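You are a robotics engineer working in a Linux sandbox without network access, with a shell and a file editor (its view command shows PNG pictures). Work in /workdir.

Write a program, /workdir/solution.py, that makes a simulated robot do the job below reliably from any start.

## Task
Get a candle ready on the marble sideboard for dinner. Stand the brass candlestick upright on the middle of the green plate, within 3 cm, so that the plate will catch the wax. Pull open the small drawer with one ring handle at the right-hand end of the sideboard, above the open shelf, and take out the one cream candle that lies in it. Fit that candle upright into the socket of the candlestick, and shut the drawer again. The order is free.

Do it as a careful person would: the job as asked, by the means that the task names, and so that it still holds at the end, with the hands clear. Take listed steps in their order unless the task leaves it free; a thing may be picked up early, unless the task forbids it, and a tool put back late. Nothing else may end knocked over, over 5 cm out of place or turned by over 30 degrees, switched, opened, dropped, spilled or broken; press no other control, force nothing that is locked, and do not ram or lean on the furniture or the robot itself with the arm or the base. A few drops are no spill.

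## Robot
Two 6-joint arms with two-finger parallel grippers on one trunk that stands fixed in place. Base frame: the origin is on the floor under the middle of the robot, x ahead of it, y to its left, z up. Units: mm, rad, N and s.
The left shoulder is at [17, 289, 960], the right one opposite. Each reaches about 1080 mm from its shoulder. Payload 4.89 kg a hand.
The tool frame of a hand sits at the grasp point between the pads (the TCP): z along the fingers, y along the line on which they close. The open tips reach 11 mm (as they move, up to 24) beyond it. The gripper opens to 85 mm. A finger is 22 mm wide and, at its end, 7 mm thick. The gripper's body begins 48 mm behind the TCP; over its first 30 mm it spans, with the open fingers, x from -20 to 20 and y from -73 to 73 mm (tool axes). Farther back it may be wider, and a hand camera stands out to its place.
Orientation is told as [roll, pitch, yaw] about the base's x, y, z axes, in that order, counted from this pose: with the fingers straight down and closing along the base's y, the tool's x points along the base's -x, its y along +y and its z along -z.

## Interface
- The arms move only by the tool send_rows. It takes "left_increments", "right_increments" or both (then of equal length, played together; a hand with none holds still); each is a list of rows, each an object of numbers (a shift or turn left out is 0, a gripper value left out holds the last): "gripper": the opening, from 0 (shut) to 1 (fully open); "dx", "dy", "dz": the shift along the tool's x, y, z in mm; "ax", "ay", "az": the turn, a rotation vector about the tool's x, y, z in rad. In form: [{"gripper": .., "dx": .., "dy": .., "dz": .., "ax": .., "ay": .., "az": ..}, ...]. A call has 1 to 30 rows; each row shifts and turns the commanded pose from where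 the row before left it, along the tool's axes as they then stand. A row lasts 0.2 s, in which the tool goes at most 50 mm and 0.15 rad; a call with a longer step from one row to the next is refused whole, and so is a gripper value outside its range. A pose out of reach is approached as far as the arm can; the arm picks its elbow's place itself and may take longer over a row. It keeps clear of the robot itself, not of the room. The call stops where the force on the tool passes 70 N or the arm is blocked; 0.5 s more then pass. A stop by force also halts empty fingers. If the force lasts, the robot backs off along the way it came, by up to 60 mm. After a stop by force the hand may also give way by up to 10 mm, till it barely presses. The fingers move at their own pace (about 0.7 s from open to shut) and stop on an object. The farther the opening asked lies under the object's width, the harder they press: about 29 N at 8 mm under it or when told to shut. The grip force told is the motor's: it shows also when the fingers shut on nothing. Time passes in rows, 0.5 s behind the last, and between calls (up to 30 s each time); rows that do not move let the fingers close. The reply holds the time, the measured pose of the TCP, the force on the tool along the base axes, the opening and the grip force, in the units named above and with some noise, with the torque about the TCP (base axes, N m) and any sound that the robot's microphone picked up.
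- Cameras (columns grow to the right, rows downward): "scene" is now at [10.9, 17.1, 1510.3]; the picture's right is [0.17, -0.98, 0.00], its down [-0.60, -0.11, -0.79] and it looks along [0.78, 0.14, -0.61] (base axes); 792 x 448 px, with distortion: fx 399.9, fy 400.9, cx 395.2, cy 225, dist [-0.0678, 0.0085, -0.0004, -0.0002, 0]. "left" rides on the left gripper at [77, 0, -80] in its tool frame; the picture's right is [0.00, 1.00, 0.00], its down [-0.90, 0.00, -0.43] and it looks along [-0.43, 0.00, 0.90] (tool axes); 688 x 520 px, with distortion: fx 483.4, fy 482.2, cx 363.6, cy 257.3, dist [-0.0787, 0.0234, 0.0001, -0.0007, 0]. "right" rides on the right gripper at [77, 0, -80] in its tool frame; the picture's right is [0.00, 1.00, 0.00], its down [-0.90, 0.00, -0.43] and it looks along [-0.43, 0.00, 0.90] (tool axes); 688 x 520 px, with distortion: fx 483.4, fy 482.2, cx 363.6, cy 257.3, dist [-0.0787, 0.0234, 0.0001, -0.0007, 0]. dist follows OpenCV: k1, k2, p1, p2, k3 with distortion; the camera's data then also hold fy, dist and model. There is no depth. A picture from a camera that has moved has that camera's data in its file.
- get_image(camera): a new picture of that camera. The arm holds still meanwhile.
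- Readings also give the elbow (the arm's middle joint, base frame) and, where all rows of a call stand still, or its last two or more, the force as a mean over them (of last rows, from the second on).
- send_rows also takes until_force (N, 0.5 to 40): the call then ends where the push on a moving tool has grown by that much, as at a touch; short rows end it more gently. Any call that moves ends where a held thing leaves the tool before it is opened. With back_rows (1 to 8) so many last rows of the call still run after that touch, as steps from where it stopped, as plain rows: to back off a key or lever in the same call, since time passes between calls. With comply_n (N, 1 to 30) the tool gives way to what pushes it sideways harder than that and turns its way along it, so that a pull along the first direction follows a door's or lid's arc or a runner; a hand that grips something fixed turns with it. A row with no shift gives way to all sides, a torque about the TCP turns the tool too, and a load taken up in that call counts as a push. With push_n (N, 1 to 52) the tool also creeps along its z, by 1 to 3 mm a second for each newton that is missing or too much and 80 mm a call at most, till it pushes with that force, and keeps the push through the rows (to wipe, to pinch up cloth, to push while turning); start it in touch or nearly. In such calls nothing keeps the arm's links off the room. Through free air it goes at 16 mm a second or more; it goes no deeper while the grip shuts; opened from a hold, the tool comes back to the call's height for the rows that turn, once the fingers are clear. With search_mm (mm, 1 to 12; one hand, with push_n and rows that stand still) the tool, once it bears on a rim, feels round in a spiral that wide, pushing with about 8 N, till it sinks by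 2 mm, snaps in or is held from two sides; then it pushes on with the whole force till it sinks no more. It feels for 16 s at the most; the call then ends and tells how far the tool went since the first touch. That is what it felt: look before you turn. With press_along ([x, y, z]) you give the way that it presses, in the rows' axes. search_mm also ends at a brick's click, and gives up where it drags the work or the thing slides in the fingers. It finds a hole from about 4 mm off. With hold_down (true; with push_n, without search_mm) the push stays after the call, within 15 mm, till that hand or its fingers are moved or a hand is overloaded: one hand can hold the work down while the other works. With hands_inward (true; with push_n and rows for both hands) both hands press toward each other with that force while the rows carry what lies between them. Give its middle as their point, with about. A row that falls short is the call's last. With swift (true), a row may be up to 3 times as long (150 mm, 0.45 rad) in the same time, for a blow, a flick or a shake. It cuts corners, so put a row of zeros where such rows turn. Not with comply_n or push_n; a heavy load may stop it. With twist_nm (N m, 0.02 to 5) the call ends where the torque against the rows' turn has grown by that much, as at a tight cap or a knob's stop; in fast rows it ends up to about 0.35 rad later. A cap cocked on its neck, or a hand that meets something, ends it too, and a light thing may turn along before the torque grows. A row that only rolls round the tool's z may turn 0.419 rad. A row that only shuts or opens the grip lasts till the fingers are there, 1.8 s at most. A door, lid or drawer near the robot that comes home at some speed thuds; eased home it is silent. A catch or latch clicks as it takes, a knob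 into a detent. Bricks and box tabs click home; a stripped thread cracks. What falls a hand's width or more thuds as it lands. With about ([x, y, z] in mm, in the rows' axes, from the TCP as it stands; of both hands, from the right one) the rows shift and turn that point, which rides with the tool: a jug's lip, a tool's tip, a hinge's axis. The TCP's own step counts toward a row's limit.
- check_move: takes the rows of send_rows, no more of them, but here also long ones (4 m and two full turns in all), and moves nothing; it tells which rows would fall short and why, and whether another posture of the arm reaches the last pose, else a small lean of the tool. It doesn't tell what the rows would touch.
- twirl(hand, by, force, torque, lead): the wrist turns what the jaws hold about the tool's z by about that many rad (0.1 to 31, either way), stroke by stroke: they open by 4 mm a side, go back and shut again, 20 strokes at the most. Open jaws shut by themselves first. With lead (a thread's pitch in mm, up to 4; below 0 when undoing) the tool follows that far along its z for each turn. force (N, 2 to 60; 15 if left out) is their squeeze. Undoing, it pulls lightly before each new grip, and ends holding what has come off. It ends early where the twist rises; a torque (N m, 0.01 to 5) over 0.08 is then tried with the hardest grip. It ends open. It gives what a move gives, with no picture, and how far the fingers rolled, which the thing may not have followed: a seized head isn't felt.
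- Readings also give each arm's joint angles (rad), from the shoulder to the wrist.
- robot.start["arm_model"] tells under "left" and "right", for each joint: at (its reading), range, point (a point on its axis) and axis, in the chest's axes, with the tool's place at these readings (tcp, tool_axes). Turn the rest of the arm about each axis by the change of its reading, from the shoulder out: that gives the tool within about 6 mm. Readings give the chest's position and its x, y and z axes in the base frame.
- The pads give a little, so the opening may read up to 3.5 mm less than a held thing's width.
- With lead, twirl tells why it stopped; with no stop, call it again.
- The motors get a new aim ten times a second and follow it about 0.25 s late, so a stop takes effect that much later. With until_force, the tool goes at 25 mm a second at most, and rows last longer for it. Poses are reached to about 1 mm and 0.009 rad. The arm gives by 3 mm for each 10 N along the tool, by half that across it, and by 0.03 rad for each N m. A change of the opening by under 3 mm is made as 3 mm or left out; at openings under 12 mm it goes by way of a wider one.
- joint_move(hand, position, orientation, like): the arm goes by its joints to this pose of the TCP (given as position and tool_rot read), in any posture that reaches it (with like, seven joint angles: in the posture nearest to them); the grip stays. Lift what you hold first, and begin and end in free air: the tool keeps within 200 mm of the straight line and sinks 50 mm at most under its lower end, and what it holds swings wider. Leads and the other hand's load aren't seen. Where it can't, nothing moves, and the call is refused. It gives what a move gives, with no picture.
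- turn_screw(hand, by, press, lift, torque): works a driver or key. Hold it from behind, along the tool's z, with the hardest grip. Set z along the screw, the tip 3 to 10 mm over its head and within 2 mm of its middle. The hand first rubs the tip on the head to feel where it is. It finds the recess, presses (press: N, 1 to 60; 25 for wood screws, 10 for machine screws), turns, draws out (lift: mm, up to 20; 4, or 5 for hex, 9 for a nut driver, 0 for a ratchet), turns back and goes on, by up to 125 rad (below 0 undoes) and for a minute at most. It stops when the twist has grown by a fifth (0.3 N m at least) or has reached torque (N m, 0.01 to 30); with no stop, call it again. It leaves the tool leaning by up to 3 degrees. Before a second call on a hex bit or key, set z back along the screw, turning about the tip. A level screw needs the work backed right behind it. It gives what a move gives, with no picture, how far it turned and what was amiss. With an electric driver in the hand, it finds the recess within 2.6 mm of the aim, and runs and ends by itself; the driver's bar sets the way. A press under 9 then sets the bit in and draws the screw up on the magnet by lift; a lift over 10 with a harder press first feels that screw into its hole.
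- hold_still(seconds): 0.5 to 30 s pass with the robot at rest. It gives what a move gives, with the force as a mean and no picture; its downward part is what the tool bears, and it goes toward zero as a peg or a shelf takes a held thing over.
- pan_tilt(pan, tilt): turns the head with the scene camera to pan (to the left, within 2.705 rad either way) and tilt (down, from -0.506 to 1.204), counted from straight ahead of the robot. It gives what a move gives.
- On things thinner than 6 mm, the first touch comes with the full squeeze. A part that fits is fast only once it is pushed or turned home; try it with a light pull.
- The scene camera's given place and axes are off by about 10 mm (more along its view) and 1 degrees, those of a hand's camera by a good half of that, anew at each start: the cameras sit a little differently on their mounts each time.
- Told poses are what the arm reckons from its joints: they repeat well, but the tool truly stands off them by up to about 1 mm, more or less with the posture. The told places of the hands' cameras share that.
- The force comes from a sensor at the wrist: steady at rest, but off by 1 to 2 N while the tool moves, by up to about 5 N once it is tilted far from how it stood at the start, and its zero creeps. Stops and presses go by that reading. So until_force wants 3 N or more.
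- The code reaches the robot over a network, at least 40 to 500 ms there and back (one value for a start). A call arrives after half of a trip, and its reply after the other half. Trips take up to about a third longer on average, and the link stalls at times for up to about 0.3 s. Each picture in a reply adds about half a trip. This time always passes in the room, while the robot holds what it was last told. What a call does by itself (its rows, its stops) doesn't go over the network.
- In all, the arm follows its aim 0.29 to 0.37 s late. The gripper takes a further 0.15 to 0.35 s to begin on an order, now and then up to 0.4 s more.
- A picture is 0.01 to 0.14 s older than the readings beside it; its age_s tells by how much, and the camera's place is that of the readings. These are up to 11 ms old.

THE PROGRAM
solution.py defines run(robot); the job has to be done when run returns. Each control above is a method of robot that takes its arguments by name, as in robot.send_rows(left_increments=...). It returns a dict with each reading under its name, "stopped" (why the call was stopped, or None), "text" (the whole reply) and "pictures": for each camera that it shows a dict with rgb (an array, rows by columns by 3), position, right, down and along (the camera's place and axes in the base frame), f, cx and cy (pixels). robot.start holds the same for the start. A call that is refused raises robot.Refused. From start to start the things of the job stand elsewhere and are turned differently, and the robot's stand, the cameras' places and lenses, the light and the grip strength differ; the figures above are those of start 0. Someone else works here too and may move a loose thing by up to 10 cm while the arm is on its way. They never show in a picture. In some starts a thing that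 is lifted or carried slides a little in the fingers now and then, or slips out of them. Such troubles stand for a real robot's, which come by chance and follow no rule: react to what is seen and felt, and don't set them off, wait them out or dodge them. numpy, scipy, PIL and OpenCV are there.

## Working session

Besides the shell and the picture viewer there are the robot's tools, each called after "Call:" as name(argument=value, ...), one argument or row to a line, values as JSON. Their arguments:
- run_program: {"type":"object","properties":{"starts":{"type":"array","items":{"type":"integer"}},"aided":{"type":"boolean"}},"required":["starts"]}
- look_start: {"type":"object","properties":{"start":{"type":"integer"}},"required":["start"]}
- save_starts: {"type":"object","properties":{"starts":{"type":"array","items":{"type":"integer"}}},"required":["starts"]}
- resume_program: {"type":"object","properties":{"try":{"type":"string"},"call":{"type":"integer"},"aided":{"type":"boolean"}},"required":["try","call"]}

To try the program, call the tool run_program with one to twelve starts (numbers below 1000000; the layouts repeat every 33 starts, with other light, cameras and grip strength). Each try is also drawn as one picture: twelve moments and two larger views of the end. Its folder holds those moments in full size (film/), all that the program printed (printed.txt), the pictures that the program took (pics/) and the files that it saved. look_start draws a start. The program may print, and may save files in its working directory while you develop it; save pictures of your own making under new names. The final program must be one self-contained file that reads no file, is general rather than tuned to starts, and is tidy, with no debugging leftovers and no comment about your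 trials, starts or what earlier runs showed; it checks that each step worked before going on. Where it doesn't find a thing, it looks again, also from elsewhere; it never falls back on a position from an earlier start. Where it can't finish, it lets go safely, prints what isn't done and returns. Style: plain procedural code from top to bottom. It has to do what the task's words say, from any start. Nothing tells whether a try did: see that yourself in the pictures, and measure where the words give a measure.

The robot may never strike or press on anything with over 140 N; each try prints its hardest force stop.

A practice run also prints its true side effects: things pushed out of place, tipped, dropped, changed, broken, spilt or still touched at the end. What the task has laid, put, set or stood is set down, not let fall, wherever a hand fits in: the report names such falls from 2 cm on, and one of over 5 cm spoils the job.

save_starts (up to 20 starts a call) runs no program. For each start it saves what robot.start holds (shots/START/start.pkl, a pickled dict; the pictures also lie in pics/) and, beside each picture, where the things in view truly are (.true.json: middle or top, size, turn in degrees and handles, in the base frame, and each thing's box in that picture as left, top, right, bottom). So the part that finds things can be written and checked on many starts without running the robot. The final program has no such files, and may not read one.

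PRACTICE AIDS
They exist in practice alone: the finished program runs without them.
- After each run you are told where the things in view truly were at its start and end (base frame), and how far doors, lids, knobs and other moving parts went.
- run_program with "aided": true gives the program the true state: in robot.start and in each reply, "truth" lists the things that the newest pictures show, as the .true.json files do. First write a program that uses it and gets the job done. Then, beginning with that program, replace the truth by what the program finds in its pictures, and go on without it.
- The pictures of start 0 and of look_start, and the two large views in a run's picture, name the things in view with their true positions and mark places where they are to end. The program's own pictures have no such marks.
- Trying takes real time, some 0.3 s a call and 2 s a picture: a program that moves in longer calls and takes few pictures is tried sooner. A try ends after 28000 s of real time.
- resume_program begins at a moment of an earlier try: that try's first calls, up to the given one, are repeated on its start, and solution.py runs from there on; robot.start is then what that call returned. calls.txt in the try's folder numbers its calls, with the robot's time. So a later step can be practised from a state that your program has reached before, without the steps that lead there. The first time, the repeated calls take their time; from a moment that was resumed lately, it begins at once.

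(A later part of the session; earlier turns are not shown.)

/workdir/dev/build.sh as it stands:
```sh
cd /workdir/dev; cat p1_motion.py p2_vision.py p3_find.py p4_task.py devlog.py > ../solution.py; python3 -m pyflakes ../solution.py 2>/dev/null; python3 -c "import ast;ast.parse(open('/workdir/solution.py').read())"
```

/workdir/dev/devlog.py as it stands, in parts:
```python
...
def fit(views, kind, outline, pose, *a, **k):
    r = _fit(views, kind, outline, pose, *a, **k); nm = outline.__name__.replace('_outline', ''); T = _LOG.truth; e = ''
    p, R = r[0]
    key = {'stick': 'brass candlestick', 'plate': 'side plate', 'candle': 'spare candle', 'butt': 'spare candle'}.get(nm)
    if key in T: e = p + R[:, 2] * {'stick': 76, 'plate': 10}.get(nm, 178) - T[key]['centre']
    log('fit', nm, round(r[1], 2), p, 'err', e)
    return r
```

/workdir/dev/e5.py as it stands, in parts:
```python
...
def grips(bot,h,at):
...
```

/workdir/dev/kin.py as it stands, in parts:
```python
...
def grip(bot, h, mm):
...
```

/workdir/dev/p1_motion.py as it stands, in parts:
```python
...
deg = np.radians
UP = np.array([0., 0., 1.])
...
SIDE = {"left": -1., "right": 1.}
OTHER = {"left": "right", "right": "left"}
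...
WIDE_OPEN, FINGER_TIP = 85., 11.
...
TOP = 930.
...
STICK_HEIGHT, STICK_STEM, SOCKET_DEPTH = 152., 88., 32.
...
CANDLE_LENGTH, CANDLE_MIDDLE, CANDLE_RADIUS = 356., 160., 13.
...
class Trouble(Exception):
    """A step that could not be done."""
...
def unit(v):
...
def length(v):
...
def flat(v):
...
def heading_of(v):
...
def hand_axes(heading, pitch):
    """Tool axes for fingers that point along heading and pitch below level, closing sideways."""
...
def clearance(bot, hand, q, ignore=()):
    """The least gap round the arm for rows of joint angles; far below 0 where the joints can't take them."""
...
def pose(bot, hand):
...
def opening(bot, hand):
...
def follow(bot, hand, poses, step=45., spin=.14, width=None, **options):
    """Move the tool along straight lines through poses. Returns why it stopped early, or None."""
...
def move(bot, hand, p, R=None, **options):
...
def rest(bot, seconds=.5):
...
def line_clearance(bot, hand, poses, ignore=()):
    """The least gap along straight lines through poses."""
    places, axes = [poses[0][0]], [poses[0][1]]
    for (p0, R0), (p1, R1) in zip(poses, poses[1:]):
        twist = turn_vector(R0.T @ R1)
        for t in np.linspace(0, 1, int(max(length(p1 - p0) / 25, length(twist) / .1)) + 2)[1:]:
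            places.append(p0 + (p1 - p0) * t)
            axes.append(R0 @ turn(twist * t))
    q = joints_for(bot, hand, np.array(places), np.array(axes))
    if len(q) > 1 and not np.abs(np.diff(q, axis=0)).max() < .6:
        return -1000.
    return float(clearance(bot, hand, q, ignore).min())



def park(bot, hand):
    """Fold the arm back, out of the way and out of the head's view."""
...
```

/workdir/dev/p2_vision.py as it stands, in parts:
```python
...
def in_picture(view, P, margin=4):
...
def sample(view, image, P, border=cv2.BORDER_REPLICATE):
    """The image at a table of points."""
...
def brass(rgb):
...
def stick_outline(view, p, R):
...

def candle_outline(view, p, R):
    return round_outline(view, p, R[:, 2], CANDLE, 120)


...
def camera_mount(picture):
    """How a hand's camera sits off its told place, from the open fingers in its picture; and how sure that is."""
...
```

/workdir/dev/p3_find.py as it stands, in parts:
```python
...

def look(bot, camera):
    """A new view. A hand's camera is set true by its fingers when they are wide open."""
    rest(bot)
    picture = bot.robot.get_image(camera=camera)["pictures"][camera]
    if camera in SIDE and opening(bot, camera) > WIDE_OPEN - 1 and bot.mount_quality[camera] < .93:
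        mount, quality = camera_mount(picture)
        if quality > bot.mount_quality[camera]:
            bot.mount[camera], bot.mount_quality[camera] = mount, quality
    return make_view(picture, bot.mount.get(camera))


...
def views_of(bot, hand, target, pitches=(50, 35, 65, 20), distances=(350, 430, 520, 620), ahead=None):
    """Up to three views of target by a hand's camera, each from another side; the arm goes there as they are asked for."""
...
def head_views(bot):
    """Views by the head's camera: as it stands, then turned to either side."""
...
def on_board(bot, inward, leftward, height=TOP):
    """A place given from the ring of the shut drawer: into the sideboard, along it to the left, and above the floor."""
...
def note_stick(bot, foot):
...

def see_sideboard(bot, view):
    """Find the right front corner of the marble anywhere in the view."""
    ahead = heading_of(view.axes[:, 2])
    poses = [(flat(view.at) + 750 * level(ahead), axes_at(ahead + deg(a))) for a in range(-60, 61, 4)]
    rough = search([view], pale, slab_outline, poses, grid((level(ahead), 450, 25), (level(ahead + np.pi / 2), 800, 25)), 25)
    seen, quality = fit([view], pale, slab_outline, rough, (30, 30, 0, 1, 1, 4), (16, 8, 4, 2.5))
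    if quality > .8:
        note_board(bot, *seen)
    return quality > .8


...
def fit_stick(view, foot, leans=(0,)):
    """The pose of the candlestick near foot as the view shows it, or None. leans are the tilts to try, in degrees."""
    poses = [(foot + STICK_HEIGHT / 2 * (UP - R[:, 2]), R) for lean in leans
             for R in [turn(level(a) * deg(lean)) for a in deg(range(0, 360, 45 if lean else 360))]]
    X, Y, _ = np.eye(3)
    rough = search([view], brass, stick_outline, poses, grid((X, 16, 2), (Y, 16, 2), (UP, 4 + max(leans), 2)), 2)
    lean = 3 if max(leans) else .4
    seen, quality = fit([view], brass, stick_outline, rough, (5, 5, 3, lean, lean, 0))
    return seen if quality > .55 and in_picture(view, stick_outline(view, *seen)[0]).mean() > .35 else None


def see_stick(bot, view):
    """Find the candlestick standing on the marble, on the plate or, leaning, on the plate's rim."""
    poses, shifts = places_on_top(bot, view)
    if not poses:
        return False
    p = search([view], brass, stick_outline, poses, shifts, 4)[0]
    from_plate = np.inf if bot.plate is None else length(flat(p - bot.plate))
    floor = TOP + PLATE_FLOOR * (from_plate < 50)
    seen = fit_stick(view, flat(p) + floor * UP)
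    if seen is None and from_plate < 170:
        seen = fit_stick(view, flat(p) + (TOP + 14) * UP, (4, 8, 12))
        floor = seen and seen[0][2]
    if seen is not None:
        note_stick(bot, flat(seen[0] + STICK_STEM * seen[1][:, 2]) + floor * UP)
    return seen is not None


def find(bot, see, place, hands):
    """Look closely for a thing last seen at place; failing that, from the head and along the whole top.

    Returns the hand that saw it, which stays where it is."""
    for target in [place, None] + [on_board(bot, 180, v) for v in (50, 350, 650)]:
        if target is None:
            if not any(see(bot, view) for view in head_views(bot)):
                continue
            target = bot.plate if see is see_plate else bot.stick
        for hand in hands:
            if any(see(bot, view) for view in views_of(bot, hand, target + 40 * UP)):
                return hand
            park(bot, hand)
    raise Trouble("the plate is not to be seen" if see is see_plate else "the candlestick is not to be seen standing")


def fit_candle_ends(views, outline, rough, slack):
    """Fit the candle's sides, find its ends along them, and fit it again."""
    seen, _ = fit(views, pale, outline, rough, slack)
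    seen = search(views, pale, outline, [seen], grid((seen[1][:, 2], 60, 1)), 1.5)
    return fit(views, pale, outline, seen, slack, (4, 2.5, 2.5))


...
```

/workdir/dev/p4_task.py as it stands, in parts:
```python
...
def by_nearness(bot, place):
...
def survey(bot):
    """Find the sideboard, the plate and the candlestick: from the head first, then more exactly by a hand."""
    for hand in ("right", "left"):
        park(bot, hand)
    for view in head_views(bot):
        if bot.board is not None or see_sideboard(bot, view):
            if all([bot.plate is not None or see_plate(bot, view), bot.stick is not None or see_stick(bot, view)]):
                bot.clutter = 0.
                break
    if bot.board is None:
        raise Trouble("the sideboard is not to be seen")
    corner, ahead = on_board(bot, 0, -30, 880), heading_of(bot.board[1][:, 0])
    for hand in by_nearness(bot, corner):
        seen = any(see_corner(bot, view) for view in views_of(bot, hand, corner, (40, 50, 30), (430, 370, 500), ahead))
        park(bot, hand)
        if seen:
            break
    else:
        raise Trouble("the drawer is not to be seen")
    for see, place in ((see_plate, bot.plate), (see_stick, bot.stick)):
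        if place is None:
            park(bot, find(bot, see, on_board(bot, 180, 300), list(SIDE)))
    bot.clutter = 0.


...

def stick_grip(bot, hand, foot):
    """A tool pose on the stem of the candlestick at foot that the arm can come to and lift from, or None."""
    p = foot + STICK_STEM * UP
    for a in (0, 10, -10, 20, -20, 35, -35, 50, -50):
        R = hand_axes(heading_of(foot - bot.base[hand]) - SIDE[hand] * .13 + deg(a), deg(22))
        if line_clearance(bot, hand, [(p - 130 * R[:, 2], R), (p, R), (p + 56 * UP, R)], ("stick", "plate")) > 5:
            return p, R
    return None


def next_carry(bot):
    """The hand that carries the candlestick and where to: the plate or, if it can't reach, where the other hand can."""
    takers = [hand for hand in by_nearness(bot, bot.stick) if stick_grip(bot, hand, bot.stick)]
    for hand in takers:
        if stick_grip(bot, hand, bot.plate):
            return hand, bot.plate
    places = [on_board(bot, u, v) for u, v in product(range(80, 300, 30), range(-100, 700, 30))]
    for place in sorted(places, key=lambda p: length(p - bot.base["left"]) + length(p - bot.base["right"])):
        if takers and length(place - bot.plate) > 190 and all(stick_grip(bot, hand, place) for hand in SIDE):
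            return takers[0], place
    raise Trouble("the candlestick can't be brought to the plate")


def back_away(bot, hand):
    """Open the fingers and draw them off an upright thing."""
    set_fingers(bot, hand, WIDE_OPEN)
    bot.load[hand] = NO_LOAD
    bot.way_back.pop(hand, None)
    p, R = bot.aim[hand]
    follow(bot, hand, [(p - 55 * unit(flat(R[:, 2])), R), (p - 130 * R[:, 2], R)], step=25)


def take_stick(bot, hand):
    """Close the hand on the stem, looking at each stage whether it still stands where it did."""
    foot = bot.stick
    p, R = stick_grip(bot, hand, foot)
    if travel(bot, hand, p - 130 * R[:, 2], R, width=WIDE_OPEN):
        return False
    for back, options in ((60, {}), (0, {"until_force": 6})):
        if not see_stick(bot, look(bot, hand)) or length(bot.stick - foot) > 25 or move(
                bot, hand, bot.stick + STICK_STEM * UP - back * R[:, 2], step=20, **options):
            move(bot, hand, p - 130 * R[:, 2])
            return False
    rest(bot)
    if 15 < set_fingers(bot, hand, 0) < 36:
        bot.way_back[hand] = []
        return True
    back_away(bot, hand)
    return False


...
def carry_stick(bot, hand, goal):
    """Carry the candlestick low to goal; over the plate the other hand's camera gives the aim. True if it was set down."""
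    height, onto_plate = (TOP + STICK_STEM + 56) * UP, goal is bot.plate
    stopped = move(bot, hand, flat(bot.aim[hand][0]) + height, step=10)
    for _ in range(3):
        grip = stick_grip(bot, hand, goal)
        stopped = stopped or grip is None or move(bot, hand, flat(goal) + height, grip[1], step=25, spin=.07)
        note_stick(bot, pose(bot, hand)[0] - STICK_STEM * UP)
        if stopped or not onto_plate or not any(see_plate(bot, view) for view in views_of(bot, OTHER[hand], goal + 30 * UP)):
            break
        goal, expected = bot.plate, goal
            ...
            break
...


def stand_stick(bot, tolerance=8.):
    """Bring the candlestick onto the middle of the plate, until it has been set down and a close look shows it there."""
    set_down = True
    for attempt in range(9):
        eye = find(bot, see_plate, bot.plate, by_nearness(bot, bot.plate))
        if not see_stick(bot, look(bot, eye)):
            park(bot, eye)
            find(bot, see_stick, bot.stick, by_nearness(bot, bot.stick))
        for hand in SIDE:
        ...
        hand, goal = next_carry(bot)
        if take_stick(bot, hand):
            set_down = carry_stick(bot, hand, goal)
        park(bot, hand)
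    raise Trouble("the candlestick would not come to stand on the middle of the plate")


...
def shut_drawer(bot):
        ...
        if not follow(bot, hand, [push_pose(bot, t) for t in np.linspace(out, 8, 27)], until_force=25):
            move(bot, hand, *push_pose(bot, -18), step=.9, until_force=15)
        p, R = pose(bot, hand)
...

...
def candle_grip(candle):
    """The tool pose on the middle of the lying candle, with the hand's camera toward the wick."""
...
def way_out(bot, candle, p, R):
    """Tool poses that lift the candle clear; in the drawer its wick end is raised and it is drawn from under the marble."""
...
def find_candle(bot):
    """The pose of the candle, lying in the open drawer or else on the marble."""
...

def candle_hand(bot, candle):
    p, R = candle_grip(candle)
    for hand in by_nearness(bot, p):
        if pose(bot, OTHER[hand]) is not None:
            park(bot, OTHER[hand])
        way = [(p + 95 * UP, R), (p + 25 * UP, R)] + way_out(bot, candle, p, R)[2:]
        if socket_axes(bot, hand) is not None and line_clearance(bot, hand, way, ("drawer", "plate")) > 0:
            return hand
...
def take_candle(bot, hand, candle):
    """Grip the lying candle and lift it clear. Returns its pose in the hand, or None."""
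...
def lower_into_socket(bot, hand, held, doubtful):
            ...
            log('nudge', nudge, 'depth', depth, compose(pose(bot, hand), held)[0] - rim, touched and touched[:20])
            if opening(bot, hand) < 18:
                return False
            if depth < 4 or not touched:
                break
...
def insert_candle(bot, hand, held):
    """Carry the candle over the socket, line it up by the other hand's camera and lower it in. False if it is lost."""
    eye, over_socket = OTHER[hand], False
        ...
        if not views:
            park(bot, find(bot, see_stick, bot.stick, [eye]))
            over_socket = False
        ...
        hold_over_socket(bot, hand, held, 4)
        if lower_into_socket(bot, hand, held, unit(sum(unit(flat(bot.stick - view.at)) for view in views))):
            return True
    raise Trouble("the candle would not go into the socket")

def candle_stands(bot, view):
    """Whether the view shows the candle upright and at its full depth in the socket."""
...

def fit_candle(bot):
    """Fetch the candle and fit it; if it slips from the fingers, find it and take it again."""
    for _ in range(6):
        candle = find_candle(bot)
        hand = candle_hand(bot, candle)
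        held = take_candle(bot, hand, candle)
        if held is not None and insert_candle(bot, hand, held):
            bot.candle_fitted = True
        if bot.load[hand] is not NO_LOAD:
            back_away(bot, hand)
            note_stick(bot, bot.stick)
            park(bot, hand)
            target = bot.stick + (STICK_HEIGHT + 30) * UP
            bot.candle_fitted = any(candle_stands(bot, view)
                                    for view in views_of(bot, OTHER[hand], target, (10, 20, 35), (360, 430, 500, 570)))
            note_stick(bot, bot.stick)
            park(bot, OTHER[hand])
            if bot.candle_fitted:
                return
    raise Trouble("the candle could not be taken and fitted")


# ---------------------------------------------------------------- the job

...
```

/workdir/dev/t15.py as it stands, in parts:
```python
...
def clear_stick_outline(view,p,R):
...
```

```bash
cd /workdir/dev; cp p2_vision.py /tmp/p2.bak; cp p3_find.py /tmp/p3.bak; cp p4_task.py /tmp/p4.bak; python3 - <<'EOF'
def sub(f,a,b):
    s=open(f).read(); assert s.count(a)==1,(f,a,s.count(a)); open(f,'w').write(s.replace(a,b))
sub('p1_motion.py','''    return float(clearance(bot, hand, q, ignore).min())



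def park''','''    return float(clearance(bot, hand, q, ignore).min())


def park''')
sub('p2_vision.py','''def candle_outline(''','''def clear_stick_outline(view, p, R):
    """The candlestick's outline where no other brass stands behind it."""
    P, N = stick_outline(view, p, R)
    clear = brass(sample(view, view.rgb, (P + 5 * N)[None]))[0] < .75
    return P[clear], N[clear]


def candle_outline(''')
sub('p3_find.py','''def look(bot, camera):
    """A new view. A hand's camera is set true by its fingers when they are wide open."""
    rest(bot)
    picture = bot.robot.get_image(camera=camera)["pictures"][camera]
    if camera in SIDE and opening(bot, camera) > WIDE_OPEN - 1 and bot.mount_quality[camera] < .93:
        mount, quality = camera_mount(picture)
        if quality > bot.mount_quality[camera]:
            bot.mount[camera], bot.mount_quality[camera] = mount, quality
    return''','''def adjust_camera(bot, hand, picture):
    """Set a hand's camera true by its wide open fingers, if the picture shows them better than any before."""
    if opening(bot, hand) > WIDE_OPEN - 1 and bot.mount_quality[hand] < .93:
        mount, quality = camera_mount(picture)
        if quality > bot.mount_quality[hand]:
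            bot.mount[hand], bot.mount_quality[hand] = mount, quality


def look(bot, camera):
    rest(bot)
    picture = bot.robot.get_image(camera=camera)["pictures"][camera]
    if camera in SIDE:
        adjust_camera(bot, camera, picture)
    return''')
sub('p3_find.py','''    seen, quality = fit([view], brass, stick_outline, rough, (5, 5, 3, lean, lean, 0))
    return seen if quality > .55 and in_picture(view, stick_outline(view, *seen)[0]).mean() > .35 else None
''','''    seen, quality = fit([view], brass, clear_stick_outline, rough, (5, 5, 3, lean, lean, 0), (9, 8, 4, 2.5))
    in_sight = in_picture(view, clear_stick_outline(view, *seen)[0]).sum() / len(stick_outline(view, *seen)[0])
    return seen if quality > .55 and in_sight > .35 else None
''')
sub('p3_find.py','''    if seen is None and from_plate < 170:
        seen = fit_stick(view, flat(p) + (TOP + 14) * UP, (4, 8, 12))
        floor = seen and seen[0][2]
    if seen is not None:
        note_stick(bot, flat(seen[0] + STICK_STEM * seen[1][:, 2]) + floor * UP)
    return''','''    if seen is not None:
        note_stick(bot, flat(seen[0] + STICK_STEM * seen[1][:, 2]) + floor * UP)
    elif from_plate < 170:
        seen = fit_stick(view, flat(p) + (TOP + 14) * UP, (4, 8, 12))
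        if seen is not None:
            note_stick(bot, seen[0] + STICK_STEM * (seen[1][:, 2] - UP))
    return''')
s=open('p3_find.py').read(); a=s.index('def find(bot'); b=s.index('def fit_candle_ends')
s=s[:a]+'''def likely_places(bot, thing, see):
    """Where to look for a thing: where it was last seen, where the head sees it now, and along the whole top."""
    if getattr(bot, thing) is not None:
        yield getattr(bot, thing)
    if any(see(bot, view) for view in head_views(bot)):
        yield getattr(bot, thing)
    for leftward in (50, 350, 650):
        yield on_board(bot, 180, leftward)


def find(bot, thing, hands):
    """Look closely for the "plate" or the "stick". Returns the hand that saw it, which stays where it is."""
    see = {"plate": see_plate, "stick": see_stick}[thing]
    for place in likely_places(bot, thing, see):
        for hand in hands:
            if any(see(bot, view) for view in views_of(bot, hand, place + 40 * UP)):
                return hand
            park(bot, hand)
    raise Trouble(f"the {thing} is not to be seen standing on the sideboard")


'''+s[b:]
open('p3_find.py','w').write(s)
f='p4_task.py'
sub(f,'''    for hand in ("right", "left"):
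        park(bot, hand)
''','''    for hand in ("right", "left"):
        adjust_camera(bot, hand, bot.robot.start["pictures"][hand])
        park(bot, hand)
''')
sub(f,'''    for see, place in ((see_plate, bot.plate), (see_stick, bot.stick)):
        if place is None:
            park(bot, find(bot, see, on_board(bot, 180, 300), list(SIDE)))
''','''    for thing in ("plate", "stick"):
        if getattr(bot, thing) is None:
            park(bot, find(bot, thing, list(SIDE)))
''')
sub(f,'''def stick_grip(bot, hand, foot):
    """A tool pose on the stem of the candlestick at foot that the arm can come to and lift from, or None."""
    p = foot + STICK_STEM * UP
    for a in (0, 10, -10, 20, -20, 35, -35, 50, -50):
        R = hand_axes(heading_of(foot - bot.base[hand]) - SIDE[hand] * .13 + deg(a), deg(22))
        if line_clearance(bot, hand, [(p - 130 * R[:, 2], R), (p, R), (p + 56 * UP, R)], ("stick", "plate")) > 5:
            return p, R
    return None
''','''def stick_grips(bot, hand, foot):
    """The tool axes in which the hand can come to the stem of the candlestick at foot and lift it, the better ones first."""
    p, ahead = foot + STICK_STEM * UP, heading_of(foot - bot.base[hand]) - SIDE[hand] * .13
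    return [R for R in (hand_axes(ahead + deg(a), deg(22)) for a in (0, 10, -10, 20, -20, 35, -35, 50, -50))
            if line_clearance(bot, hand, [(p - 130 * R[:, 2], R), (p, R), (p + 56 * UP, R)], ("stick", "plate")) > 5]
''')
s=open(f).read()
s=s.replace('if stick_grip(bot, hand, bot.stick)]','if stick_grips(bot, hand, bot.stick)]').replace('if stick_grip(bot, hand, bot.plate):','if stick_grips(bot, hand, bot.plate):').replace('all(stick_grip(bot, hand, place)','all(stick_grips(bot, hand, place)')
open(f,'w').write(s)
sub(f,'''    """Open the fingers and draw them off an upright thing."""''','''    """Open the fingers and, if they are at the candlestick or over it, draw them off."""''')
sub(f,'''    follow(bot, hand, [(p - 55 * unit(flat(R[:, 2])), R), (p - 130 * R[:, 2], R)], step=25)
''','''    if length(flat(p - bot.stick)) < 100:
        follow(bot, hand, [(p - 55 * unit(flat(R[:, 2])), R), (p - 130 * R[:, 2], R)], step=25)
''')
sub(f,'''def take_stick(bot, hand):
    """Close the hand on the stem, looking at each stage whether it still stands where it did."""
    foot = bot.stick
    p, R = stick_grip(bot, hand, foot)
''','''def take_stick(bot, hand, R):
    """Close the hand on the stem, looking at each stage whether it still stands where it did."""
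    foot = bot.stick
    p = foot + STICK_STEM * UP
''')
sub(f,'''        grip = stick_grip(bot, hand, goal)
        stopped = stopped or grip is None or move(bot, hand, flat(goal) + height, grip[1], step=25, spin=.07)
''','''        grips = stick_grips(bot, hand, goal)
        stopped = stopped or not grips or move(bot, hand, flat(goal) + height, grips[0], step=25, spin=.07)
''')
sub(f,'''        eye = find(bot, see_plate, bot.plate, by_nearness(bot, bot.plate))''','''        eye = find(bot, "plate", by_nearness(bot, bot.plate))''')
sub(f,'''            find(bot, see_stick, bot.stick, by_nearness(bot, bot.stick))''','''            find(bot, "stick", by_nearness(bot, bot.stick))''')
sub(f,'''        if take_stick(bot, hand):
            set_down = carry_stick(bot, hand, goal)
''','''        grips = stick_grips(bot, hand, bot.stick)
        if take_stick(bot, hand, grips[misses % len(grips)]):
            set_down, misses = carry_stick(bot, hand, goal), 0
        else:
            misses += 1
''')
sub(f,'''    set_down = True
    for attempt in range(9):''','''    set_down, misses = True, 0
    for attempt in range(10):''')
sub(f,'step=.9, until_force=15','step=.6, until_force=15')
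sub(f,'''def candle_hand(bot, candle):
    p, R = candle_grip(candle)
    for hand in by_nearness(bot, p):
        if pose(bot, OTHER[hand]) is not None:
            park(bot, OTHER[hand])
        way = [(p + 95 * UP, R), (p + 25 * UP, R)] + way_out(bot, candle, p, R)[2:]
''','''def candle_hand(bot, candle):
    """A hand that can both take the candle and lower it into the socket; the other one is drawn back."""
    p, R = candle_grip(candle)
    way = [(p + 95 * UP, R), (p + 25 * UP, R)] + way_out(bot, candle, p, R)[2:]
    for hand in by_nearness(bot, p):
        park(bot, OTHER[hand])
''')
sub(f,'''park(bot, find(bot, see_stick, bot.stick, [eye]))''','''park(bot, find(bot, "stick", [eye]))''')
sub(f,'''    """Carry the candle over the socket, line it up by the other hand's camera and lower it in. False if it is lost."""''','''    """Carry the candle over the socket, line it up by the other hand's camera and lower it in, unless it is lost."""''')
sub(f,'''        if opening(bot, hand) < 18:
            return False
        views =''','''        if opening(bot, hand) < 18:
            return
        views =''')
sub(f,'''for view in views))):
            return True
''','''for view in views))):
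            return
''')
s=open(f).read(); a=s.index('def fit_candle(bot)'); b=s.index('# ---------------------------------------------------------------- the job')
s=s[:a]+'''def fit_candle(bot):
    """Fetch the candle and fit it; if it slips from the fingers, find it and take it again."""
    for _ in range(6):
        candle = find_candle(bot)
        hand = candle_hand(bot, candle)
        held = take_candle(bot, hand, candle)
        if held is None:
            continue
        insert_candle(bot, hand, held)
        back_away(bot, hand)
        bot.things["candle"] = [(bot.stick, 22, TOP, bot.stick[2] + STICK_HEIGHT - SOCKET_DEPTH + CANDLE_LENGTH)]
        park(bot, hand)
        views = views_of(bot, OTHER[hand], bot.stick + (STICK_HEIGHT + 30) * UP, (10, 20, 35), (360, 430, 500, 570))
        bot.candle_fitted = any(candle_stands(bot, view) for view in views)
        park(bot, OTHER[hand])
        if bot.candle_fitted:
            return
    raise Trouble("the candle could not be taken and fitted")


'''+s[b:]
s=s.replace('''        bot.things["candle"] = [(bot.stick, 22, TOP, bot.stick[2] + STICK_HEIGHT - SOCKET_DEPTH + CANDLE_LENGTH)]
''','''        note_candle(bot, True)
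''').replace('''        bot.candle_fitted = any(candle_stands(bot, view) for view in views)
''','''        note_candle(bot, any(candle_stands(bot, view) for view in views))
''')
open(f,'w').write(s)
sub('p3_find.py','''def see_sideboard(''','''def note_candle(bot, fitted):
    bot.candle_fitted = fitted
    note_stick(bot, bot.stick)


def see_sideboard(''')
EOF
sed -i "s/'stick': 'brass candlestick',/'stick': 'brass candlestick', 'clear_stick': 'brass candlestick',/; s/{'stick': 76,/{'stick': 76, 'clear_stick': 76,/" devlog.py; sh build.sh; python3 -m pyflakes ../solution.py 2>&1 | head; python3 -c "import ast;ast.parse(open('/workdir/solution.py').read())"
```

```text
python3.13: No module named pyflakes
```

Call:
run_program(
  starts=[42,50,52,53,55,57,58,59,60,61,62,63],
  aided=false,
)

```text
start 42: the program ran to its end; ended at 311 s after 130 calls; force stops 0; side effects: none; picture: runs/016_start42/film.png
truly, at the start (base frame, mm): candle drawer middle [984.0, -145.0, 818.0], slid to 0.0 (shut 0.0, open 400.0); brass candlestick middle [878.0, 168.0, 1006.0], turned 62.0 degrees; side plate top [909.0, -73.0, 936.0], turned 79.0 degrees; candlestick socket top [878.0, 168.0, 1050.0], turned 62.0 degrees
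truly, at the end (base frame, mm): candle drawer middle [984.0, -145.0, 818.0], slid to -0.0 (shut 0.0, open 400.0); brass candlestick middle [911.0, -72.0, 1012.0], turned 44.0 degrees; side plate top [909.0, -73.0, 936.0], turned 79.0 degrees; spare candle middle [911.0, -73.0, 1234.0], turned 127.0 degrees; candlestick socket top [911.0, -72.0, 1056.0], turned 44.0 degrees
truly, parts that move: candle drawer slides from 0 (shut) to 400 (open) mm: 0 at the start, 0 to 382.4 on the way, -0 at the end; candle drawer ring turns from 0 (shut) to 120 (open) degrees: 0 at the start, 0 to 78.6 on the way, 1.6 at the end; silver drawer ring turns from 0 (shut) to 120 (open) degrees: 0 at the start, 0 to 0 on the way, 0 at the end
The candle stands ready on the plate and the drawer is shut.

start 50: the program ran to its end; ended at 282 s after 119 calls; force stops 0; side effects: none; picture: runs/016_start50/film.png
truly, at the start (base frame, mm): candle drawer middle [984.0, -195.0, 818.0], slid to 0.0 (shut 0.0, open 400.0); brass candlestick middle [953.0, 255.0, 1006.0], turned -39.0 degrees; side plate top [904.0, -35.0, 936.0], turned -87.0 degrees
truly, at the end (base frame, mm): candle drawer middle [984.0, -195.0, 818.0], slid to -0.0 (shut 0.0, open 400.0); brass candlestick middle [907.0, -35.0, 1012.0], turned -57.0 degrees; side plate top [904.0, -35.0, 936.0], turned -87.0 degrees; spare candle middle [907.0, -35.0, 1234.0], turned 129.0 degrees; candlestick socket top [907.0, -35.0, 1056.0], turned -57.0 degrees
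truly, parts that move: candle drawer slides from 0 (shut) to 400 (open) mm: 0 at the start, 0 to 382 on the way, -0 at the end; candle drawer ring turns from 0 (shut) to 120 (open) degrees: 0 at the start, 0 to 78.1 on the way, 1.5 at the end; silver drawer ring turns from 0 (shut) to 120 (open) degrees: 0 at the start, 0 to 0 on the way, 0 at the end; drawer key turns from 0 (shut) to 90 (open) degrees: -0 at the start, -0 to -0 on the way, -0 at the end
The candle stands ready on the plate and the drawer is shut.

start 52: the program ran to its end; ended at 281 s after 128 calls; force stops 0; side effects: none; picture: runs/016_start52/film.png
truly, at the start (base frame, mm): candle drawer middle [984.0, -195.0, 818.0], slid to 0.0 (shut 0.0, open 400.0); brass candlestick middle [911.0, 329.0, 1006.0], turned -86.0 degrees; side plate top [892.0, -62.0, 936.0], turned 18.0 degrees; candlestick socket top [911.0, 329.0, 1050.0], turned -86.0 degrees
truly, at the end (base frame, mm): candle drawer middle [984.0, -195.0, 818.0], slid to -0.0 (shut 0.0, open 400.0); brass candlestick middle [894.0, -62.0, 1012.0], turned -110.0 degrees; side plate top [892.0, -62.0, 936.0], turned 18.0 degrees; spare candle middle [893.0, -63.0, 1234.0], turned 128.0 degrees; candlestick socket top [894.0, -62.0, 1056.0], turned -110.0 degrees
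truly, parts that move: candle drawer slides from 0 (shut) to 400 (open) mm: 0 at the start, 0 to 382.5 on the way, -0 at the end; candle drawer ring turns from 0 (shut) to 120 (open) degrees: 0 at the start, 0 to 80.1 on the way, 1.5 at the end; silver drawer ring turns from 0 (shut) to 120 (open) degrees: 0 at the start, 0 to 0 on the way, 0 at the end; drawer key turns from 0 (shut) to 90 (open) degrees: -0 at the start, -0 to -0 on the way, -0 at the end; silver drawer slides from 0 (shut) to 400 (open) mm: 0 at the start, 0 to 0 on the way, 0 at the end
The candle stands ready on the plate and the drawer is shut.

start 53: the program ran to its end; ended at 288 s after 135 calls; force stops 0; side effects: none; picture: runs/016_start53/film.png
truly, at the start (base frame, mm): candle drawer middle [934.0, -145.0, 818.0], slid to 0.0 (shut 0.0, open 400.0); brass candlestick middle [817.0, 251.0, 1006.0], turned -1.0 degrees; side plate top [811.0, -83.0, 936.0], turned 72.0 degrees; candlestick socket top [817.0, 251.0, 1050.0], turned -1.0 degrees
truly, at the end (base frame, mm): candle drawer middle [934.0, -145.0, 818.0], slid to -0.0 (shut 0.0, open 400.0); brass candlestick middle [817.0, -87.0, 1012.0], turned -16.0 degrees; side plate top [811.0, -83.0, 936.0], turned 72.0 degrees; spare candle middle [817.0, -87.0, 1234.0], turned 129.0 degrees; candlestick socket top [817.0, -87.0, 1056.0], turned -16.0 degrees
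truly, parts that move: candle drawer slides from 0 (shut) to 400 (open) mm: 0 at the start, 0 to 384.2 on the way, -0 at the end; candle drawer ring turns from 0 (shut) to 120 (open) degrees: 0 at the start, 0 to 78.4 on the way, 1.6 at the end; silver drawer ring turns from 0 (shut) to 120 (open) degrees: 0 at the start, 0 to 0 on the way, 0 at the end; drawer key turns from 0 (shut) to 90 (open) degrees: -0 at the start, -0 to -0 on the way, -0 at the end
The candle stands ready on the plate and the drawer is shut.

start 55: the program ran to its end; ended at 277 s after 115 calls; force stops 0; side effects: none; picture: runs/016_start55/film.png
truly, at the start (base frame, mm): candle drawer middle [984.0, -195.0, 818.0], slid to 0.0 (shut 0.0, open 400.0); brass candlestick middle [951.0, 184.0, 1006.0], turned -73.0 degrees; side plate top [866.0, -44.0, 936.0], turned -15.0 degrees
truly, at the end (base frame, mm): candle drawer middle [984.0, -195.0, 818.0], slid to -0.0 (shut 0.0, open 400.0); brass candlestick middle [867.0, -43.0, 1012.0], turned -88.0 degrees; side plate top [866.0, -44.0, 936.0], turned -15.0 degrees; spare candle middle [868.0, -43.0, 1234.0], turned 130.0 degrees; candlestick socket top [867.0, -43.0, 1056.0], turned -88.0 degrees
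truly, parts that move: candle drawer slides from 0 (shut) to 400 (open) mm: 0 at the start, 0 to 383 on the way, -0 at the end; candle drawer ring turns from 0 (shut) to 120 (open) degrees: 0 at the start, 0 to 79.1 on the way, 1.6 at the end; silver drawer ring turns from 0 (shut) to 120 (open) degrees: 0 at the start, 0 to 0 on the way, 0 at the end
The candle stands ready on the plate and the drawer is shut.

start 57: the program ran to its end; ended at 334 s after 149 calls; force stops 0; side effects: none; picture: runs/016_start57/film.png
truly, at the start (base frame, mm): candle drawer middle [934.0, -195.0, 818.0], slid to 0.0 (shut 0.0, open 400.0); brass candlestick middle [989.0, 360.0, 1006.0], turned 131.0 degrees; side plate top [801.0, -67.0, 936.0], turned 100.0 degrees
truly, at the end (base frame, mm): candle drawer middle [934.0, -195.0, 818.0], slid to -0.0 (shut 0.0, open 400.0); brass candlestick middle [804.0, -72.0, 1012.0], turned 93.0 degrees; side plate top [801.0, -67.0, 936.0], turned 100.0 degrees; spare candle middle [804.0, -73.0, 1234.0], turned 130.0 degrees; candlestick socket top [804.0, -72.0, 1056.0], turned 93.0 degrees
truly, parts that move: candle drawer slides from 0 (shut) to 400 (open) mm: 0 at the start, 0 to 383.8 on the way, -0 at the end; candle drawer ring turns from 0 (shut) to 120 (open) degrees: 0 at the start, 0 to 77.8 on the way, 1.6 at the end; silver drawer ring turns from 0 (shut) to 120 (open) degrees: 0 at the start, 0 to 0 on the way, 0 at the end; silver drawer slides from 0 (shut) to 400 (open) mm: 0 at the start, 0 to 0 on the way, 0 at the end; drawer key turns from 0 (shut) to 90 (open) degrees: -0 at the start, -0 to -0 on the way, -0 at the end
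The candle stands ready on the plate and the drawer is shut.

start 58: the program ran to its end; ended at 300 s after 121 calls; force stops 0; side effects: none; picture: runs/016_start58/film.png
truly, at the start (base frame, mm): candle drawer middle [984.0, -145.0, 818.0], slid to 0.0 (shut 0.0, open 400.0); brass candlestick middle [963.0, 378.0, 1006.0], turned -31.0 degrees; side plate top [930.0, -151.0, 936.0], turned 154.0 degrees
truly, at the end (base frame, mm): candle drawer middle [984.0, -145.0, 818.0], slid to -0.0 (shut 0.0, open 400.0); brass candlestick middle [933.0, -151.0, 1012.0], turned -61.0 degrees; side plate top [930.0, -151.0, 936.0], turned 154.0 degrees; spare candle middle [933.0, -151.0, 1234.0], turned 122.0 degrees; candlestick socket top [933.0, -151.0, 1056.0], turned -61.0 degrees
truly, parts that move: candle drawer slides from 0 (shut) to 400 (open) mm: 0 at the start, 0 to 383.5 on the way, -0 at the end; candle drawer ring turns from 0 (shut) to 120 (open) degrees: 0 at the start, 0 to 78.2 on the way, 1.6 at the end; silver drawer ring turns from 0 (shut) to 120 (open) degrees: 0 at the start, 0 to 0 on the way, 0 at the end; drawer key turns from 0 (shut) to 90 (open) degrees: -0 at the start, -0 to -0 on the way, -0 at the end; silver drawer slides from 0 (shut) to 400 (open) mm: 0 at the start, 0 to 0 on the way, 0 at the end
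The candle stands ready on the plate and the drawer is shut.

start 59: the program ran to its end; ended at 300 s after 127 calls; force stops 0; side effects: none; picture: runs/016_start59/film.png
truly, at the start (base frame, mm): candle drawer middle [984.0, -195.0, 818.0], slid to 0.0 (shut 0.0, open 400.0); brass candlestick middle [948.0, 87.0, 1006.0], turned -99.0 degrees; side plate top [876.0, -165.0, 936.0], turned 52.0 degrees; candlestick socket top [948.0, 87.0, 1050.0], turned -99.0 degrees
truly, at the end (base frame, mm): candle drawer middle [984.0, -195.0, 818.0], slid to -0.0 (shut 0.0, open 400.0); brass candlestick middle [878.0, -163.0, 1012.0], turned -123.0 degrees; side plate top [876.0, -165.0, 936.0], turned 52.0 degrees; spare candle middle [877.0, -164.0, 1234.0], turned 122.0 degrees; candlestick socket top [878.0, -163.0, 1056.0], turned -123.0 degrees
truly, parts that move: candle drawer slides from 0 (shut) to 400 (open) mm: 0 at the start, 0 to 383 on the way, -0 at the end; candle drawer ring turns from 0 (shut) to 120 (open) degrees: 0 at the start, 0 to 78.6 on the way, 1.5 at the end; silver drawer ring turns from 0 (shut) to 120 (open) degrees: 0 at the start, 0 to 0 on the way, 0 at the end
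The candle stands ready on the plate and the drawer is shut.

start 60: the program ran to its end; ended at 435 s after 189 calls; force stops 0; side effects: none; picture: runs/016_start60/film.png
truly, at the start (base frame, mm): candle drawer middle [763.0, 558.0, 818.0], slid to 0.0 (shut 0.0, open 400.0); brass candlestick middle [258.0, 903.0, 1006.0], turned 29.0 degrees; side plate top [602.0, 642.0, 936.0], turned -152.0 degrees; candlestick socket top [258.0, 903.0, 1050.0], turned 29.0 degrees
truly, at the end (base frame, mm): candle drawer middle [763.0, 558.0, 818.0], slid to -0.0 (shut 0.0, open 400.0); brass candlestick middle [608.0, 655.0, 1012.0], turned -28.0 degrees; side plate top [602.0, 642.0, 936.0], turned -152.0 degrees; spare candle middle [608.0, 655.0, 1234.0], turned 79.0 degrees; candlestick socket top [608.0, 655.0, 1056.0], turned -28.0 degrees; candle drawer ring middle [598.0, 394.0, 833.0], turned to 1.7 degrees (shut 0.0, open 120.0); side plate middle [602.0, 642.0, 940.0], turned -152.0 degrees; silver drawer ring middle [273.0, 719.0, 832.0], turned to 0.0 degrees (shut 0.0, open 120.0)
truly, parts that move: candle drawer slides from 0 (shut) to 400 (open) mm: 0 at the start, 0 to 382.2 on the way, -0 at the end; candle drawer ring turns from 0 (shut) to 120 (open) degrees: 0 at the start, 0 to 74.8 on the way, 1.7 at the end; silver drawer ring turns from 0 (shut) to 120 (open) degrees: 0 at the start, 0 to 0 on the way, 0 at the end; drawer key turns from 0 (shut) to 90 (open) degrees: -0 at the start, -0 to -0 on the way, -0 at the end; silver drawer slides from 0 (shut) to 400 (open) mm: 0 at the start, 0 to 0 on the way, 0 at the end
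The candle stands ready on the plate and the drawer is shut.

start 61: the program ran to its end; ended at 292 s after 120 calls; force stops 0; side effects: none; picture: runs/016_start61/film.png
truly, at the start (base frame, mm): candle drawer middle [984.0, -145.0, 818.0], slid to 0.0 (shut 0.0, open 400.0); brass candlestick middle [875.0, 358.0, 1006.0], turned 142.0 degrees; side plate top [979.0, -98.0, 936.0], turned -77.0 degrees; candlestick socket top [875.0, 358.0, 1050.0], turned 142.0 degrees
truly, at the end (base frame, mm): candle drawer middle [984.0, -145.0, 818.0], slid to -0.0 (shut 0.0, open 400.0); brass candlestick middle [980.0, -97.0, 1012.0], turned 117.0 degrees; side plate top [979.0, -98.0, 936.0], turned -77.0 degrees; spare candle middle [979.0, -96.0, 1234.0], turned 125.0 degrees; candlestick socket top [980.0, -97.0, 1056.0], turned 117.0 degrees
truly, parts that move: candle drawer slides from 0 (shut) to 400 (open) mm: 0 at the start, 0 to 382.6 on the way, -0 at the end; candle drawer ring turns from 0 (shut) to 120 (open) degrees: 0 at the start, 0 to 81.3 on the way, 1.6 at the end; silver drawer ring turns from 0 (shut) to 120 (open) degrees: 0 at the start, 0 to 0 on the way, 0 at the end; drawer key turns from 0 (shut) to 90 (open) degrees: -0 at the start, -0 to -0 on the way, -0 at the end; silver drawer slides from 0 (shut) to 400 (open) mm: 0 at the start, 0 to 0 on the way, 0 at the end
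The candle stands ready on the plate and the drawer is shut.

start 62: the program ran to its end; ended at 295 s after 125 calls; force stops 0; side effects: none; picture: runs/016_start62/film.png
truly, at the start (base frame, mm): candle drawer middle [984.0, -195.0, 818.0], slid to 0.0 (shut 0.0, open 400.0); brass candlestick middle [940.0, 330.0, 1006.0], turned 106.0 degrees; side plate top [903.0, -105.0, 936.0], turned 144.0 degrees; candlestick socket top [940.0, 330.0, 1050.0], turned 106.0 degrees
truly, at the end (base frame, mm): candle drawer middle [984.0, -195.0, 818.0], slid to -0.0 (shut 0.0, open 400.0); brass candlestick middle [904.0, -104.0, 1012.0], turned 81.0 degrees; side plate top [903.0, -105.0, 936.0], turned 144.0 degrees; spare candle middle [904.0, -104.0, 1234.0], turned 126.0 degrees; candlestick socket top [904.0, -104.0, 1056.0], turned 81.0 degrees
truly, parts that move: candle drawer slides from 0 (shut) to 400 (open) mm: 0 at the start, 0 to 382.4 on the way, -0 at the end; candle drawer ring turns from 0 (shut) to 120 (open) degrees: 0 at the start, 0 to 81.7 on the way, 1.5 at the end; silver drawer ring turns from 0 (shut) to 120 (open) degrees: 0 at the start, 0 to 0 on the way, 0 at the end; drawer key turns from 0 (shut) to 90 (open) degrees: -0 at the start, -0 to -0 on the way, -0 at the end; silver drawer slides from 0 (shut) to 400 (open) mm: 0 at the start, 0 to 0 on the way, 0 at the end
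The candle stands ready on the plate and the drawer is shut.

start 63: the program ran to its end; ended at 273 s after 119 calls; force stops 0; side effects: none; picture: runs/016_start63/film.png
truly, at the start (base frame, mm): candle drawer middle [984.0, -145.0, 818.0], slid to 0.0 (shut 0.0, open 400.0); brass candlestick middle [785.0, 90.0, 1006.0], turned 95.0 degrees; side plate top [959.0, -147.0, 936.0], turned 67.0 degrees; candlestick socket top [785.0, 90.0, 1050.0], turned 95.0 degrees
truly, at the end (base frame, mm): candle drawer middle [984.0, -145.0, 818.0], slid to -0.0 (shut 0.0, open 400.0); brass candlestick middle [961.0, -147.0, 1012.0], turned 87.0 degrees; side plate top [959.0, -147.0, 936.0], turned 67.0 degrees; spare candle middle [961.0, -147.0, 1234.0], turned 122.0 degrees; candlestick socket top [961.0, -147.0, 1056.0], turned 87.0 degrees
truly, parts that move: candle drawer slides from 0 (shut) to 400 (open) mm: 0 at the start, 0 to 382.6 on the way, -0 at the end; candle drawer ring turns from 0 (shut) to 120 (open) degrees: 0 at the start, 0 to 77.1 on the way, 1.5 at the end; silver drawer ring turns from 0 (shut) to 120 (open) degrees: 0 at the start, 0 to 0 on the way, 0 at the end
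The candle stands ready on the plate and the drawer is shut.
```

```bash
cd /workdir; python3 dev/summ.py '016_*'
```

```text
016_start42 sticks 1 rings 1 candles 1 F (7, '44arry_stick>set_stick_down>rest') # cpu 28.44
    slab:100,88 plate:63,100,99,74,91,90 clear_stick:98,72,79,39,97,84,70,92,91,91,97,88,90,85 ring:80,89,85 candle:55,56,99,99,100 butt:92,92,85,86 fitted:86
    o[-0.62 -3.1 41.42][1.43 1.42] o[ 0.43 -0.55 8.21][ 0.09 -0.05] n0:32 n0:32
016_start50 sticks 1 rings 1 candles 1 F (17, '107shut_drawer>move') # cpu 23.42
    slab:100,91 plate:83,99,77,90,91 clear_stick:97,36,91,88,86,81,96,92,90,96,82,82 ring:78,85,85 candle:57,62,97,97,100 butt:94,94,92,92 fitted:97
    o[-2.09 -0.1 43.8 ][0.38 0.1 ] o[-0.42 0.33 9.23][0.33 0.15] n0:32 n0:32
016_start52 sticks 1 rings 1 candles 1 F (12, '116shut_drawer>move') # cpu 22.58
    slab:100,90 plate:91,100,77,91,90 clear_stick:96,97,92,80,83,90,89,92,92,87,84,84 ring:81,89,86 candle:63,68,97,97,100 butt:93,93,94,94 fitted:70
    o[-0.69 -2.89 45.2 ][0.18 0.39] o[-0.63 -0.29 7.91][-0.13 -0.27] n0:32 n0:32
016_start53 sticks 1 rings 1 candles 1 F (8, '48arry_stick>set_stick_down>rest') # cpu 29.4
    slab:99,94 plate:88,100,99,81,91,91 clear_stick:97,89,92,86,55,94,84,82,91,97,94,91,97,84,88 ring:78,85,83 candle:62,62,91,90,100 butt:92,92,94,94 fitted:88
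    # EARLY 27.9 o[-1.19 -3.64 41.43][0.37 0.17] o[ 0.51 -2.29 8.64][-0.09 0.17] n0:32 n0:32
016_start55 sticks 1 rings 1 candles 1 F (13, '103shut_drawer>move') # cpu 27.32
    slab:100,90 plate:87,100,77,90,91 clear_stick:98,61,83,74,87,95,95,90,95,83,87 ring:75,86,88 candle:56,60,98,99,98 butt:98,98,99,99 fitted:63
    o[ 0.29 -3.06 42.36][0.29 0.34] o[ 1.79 -0.58 6.55][-0.1 0.24] n0:32 n0:32
016_start57 sticks 2 rings 1 candles 1 F (11, '137shut_drawer>move') # cpu 30.31
    slab:100,83 plate:93,100,84,92,68,88,89 clear_stick:97,10,11,90,85,75,91,76,61,92,98,92,90,98,82,86 ring:81,84,86 candle:56,56,95,95,100 butt:85,85,84,83 fitted:57
    # EARLY 25.7 o[-6.01 -1.91 39.2 ][1.21 1.84] o[-1.44 1.45 8.71][-0.07 -0.12] n0:32 n0:32
016_start58 sticks 1 rings 1 candles 1 F (13, '109shut_drawer>move') # cpu 23.35
    slab:99,81 plate:61,100,77,91,90 clear_stick:93,9,11,93,86,86,91,88,95,95,88,81,81 ring:81,90,86 candle:55,56,99,99,99 butt:84,84,81,81 fitted:100
    o[-0.88 0.48 43.7 ][0.32 0.53] o[1.79 2. 8. ][-0.06 -0.28] n0:32 n0:32
016_start59 sticks 1 rings 1 candles 1 F (11, '115shut_drawer>move') # cpu 27.34
    slab:100,100 plate:86,100,100,77,91,92 clear_stick:94,62,90,73,86,81,90,88,94,100,86,80,84 ring:85,82,86 candle:55,56,99,99,100 butt:88,89,85,85 fitted:100
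    o[-1.92 -0.65 42.47][1.69 2.02] o[-1.22 0.54 7.47][-0.03 -0.16] n0:32 n0:32
016_start60 sticks 3 rings 1 candles 1 F (7, '95stand_stick>carry_stick>move') # cpu 45.11
    slab:99,94 plate:34,31,47,92,73,79,76,84,69,84,89 clear_stick:65,14,18,94,82,75,86,82,80,86,78,80,87,85,78,74,79,75,79 ring:81,91,85 candle:62,66,98,98,100 butt:96,96,95,95 fitted:97
    o[-2.62 0.36 45.11][0.13 0.07] o[ 0.91 -0.18 6.47][-0.14 -0.04] n0:32 n0:32
016_start61 sticks 1 rings 1 candles 1 F (18, '108shut_drawer>move') # cpu 24.32
    slab:100,100 plate:61,99,73,92,92 clear_stick:94,7,13,92,90,84,89,85,93,94,90,82,84 ring:80,78,84 candle:57,62,97,97,99 butt:87,87,79,79 fitted:65
    o[ 1.07 -3.15 43.36][0.43 0.39] o[0.22 0.31 7.59][ 0.19 -0.39] n0:31 n0:31
016_start62 sticks 1 rings 1 candles 1 F (15, '52open_drawer') # cpu 26.58
    slab:99,100 plate:57,100,73,90,90 clear_stick:97,10,14,93,88,87,92,89,92,94,89,82,88 ring:81,89,85 candle:56,60,96,96,100 butt:93,93,96,96 fitted:57
    o[-1.51 -2.92 41.98][1.36 2.35] o[0.05 0.75 7.08][ 0.58 -0.03] n0:32 n0:32
016_start63 sticks 1 rings 1 candles 1 F (15, '107shut_drawer>move') # cpu 21.24
    slab:100,88 plate:93,100,77,91,90 clear_stick:97,15,94,86,73,92,90,97,98,88,85,86 ring:83,91,88 candle:60,60,99,99,100 butt:77,79,71,71 fitted:78
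    o[-0.23 -1.83 42.19][0.62 0.78] o[-0.12 -0.3 7.5 ][ 0.52 -1.38] n0:32 n0:32
```

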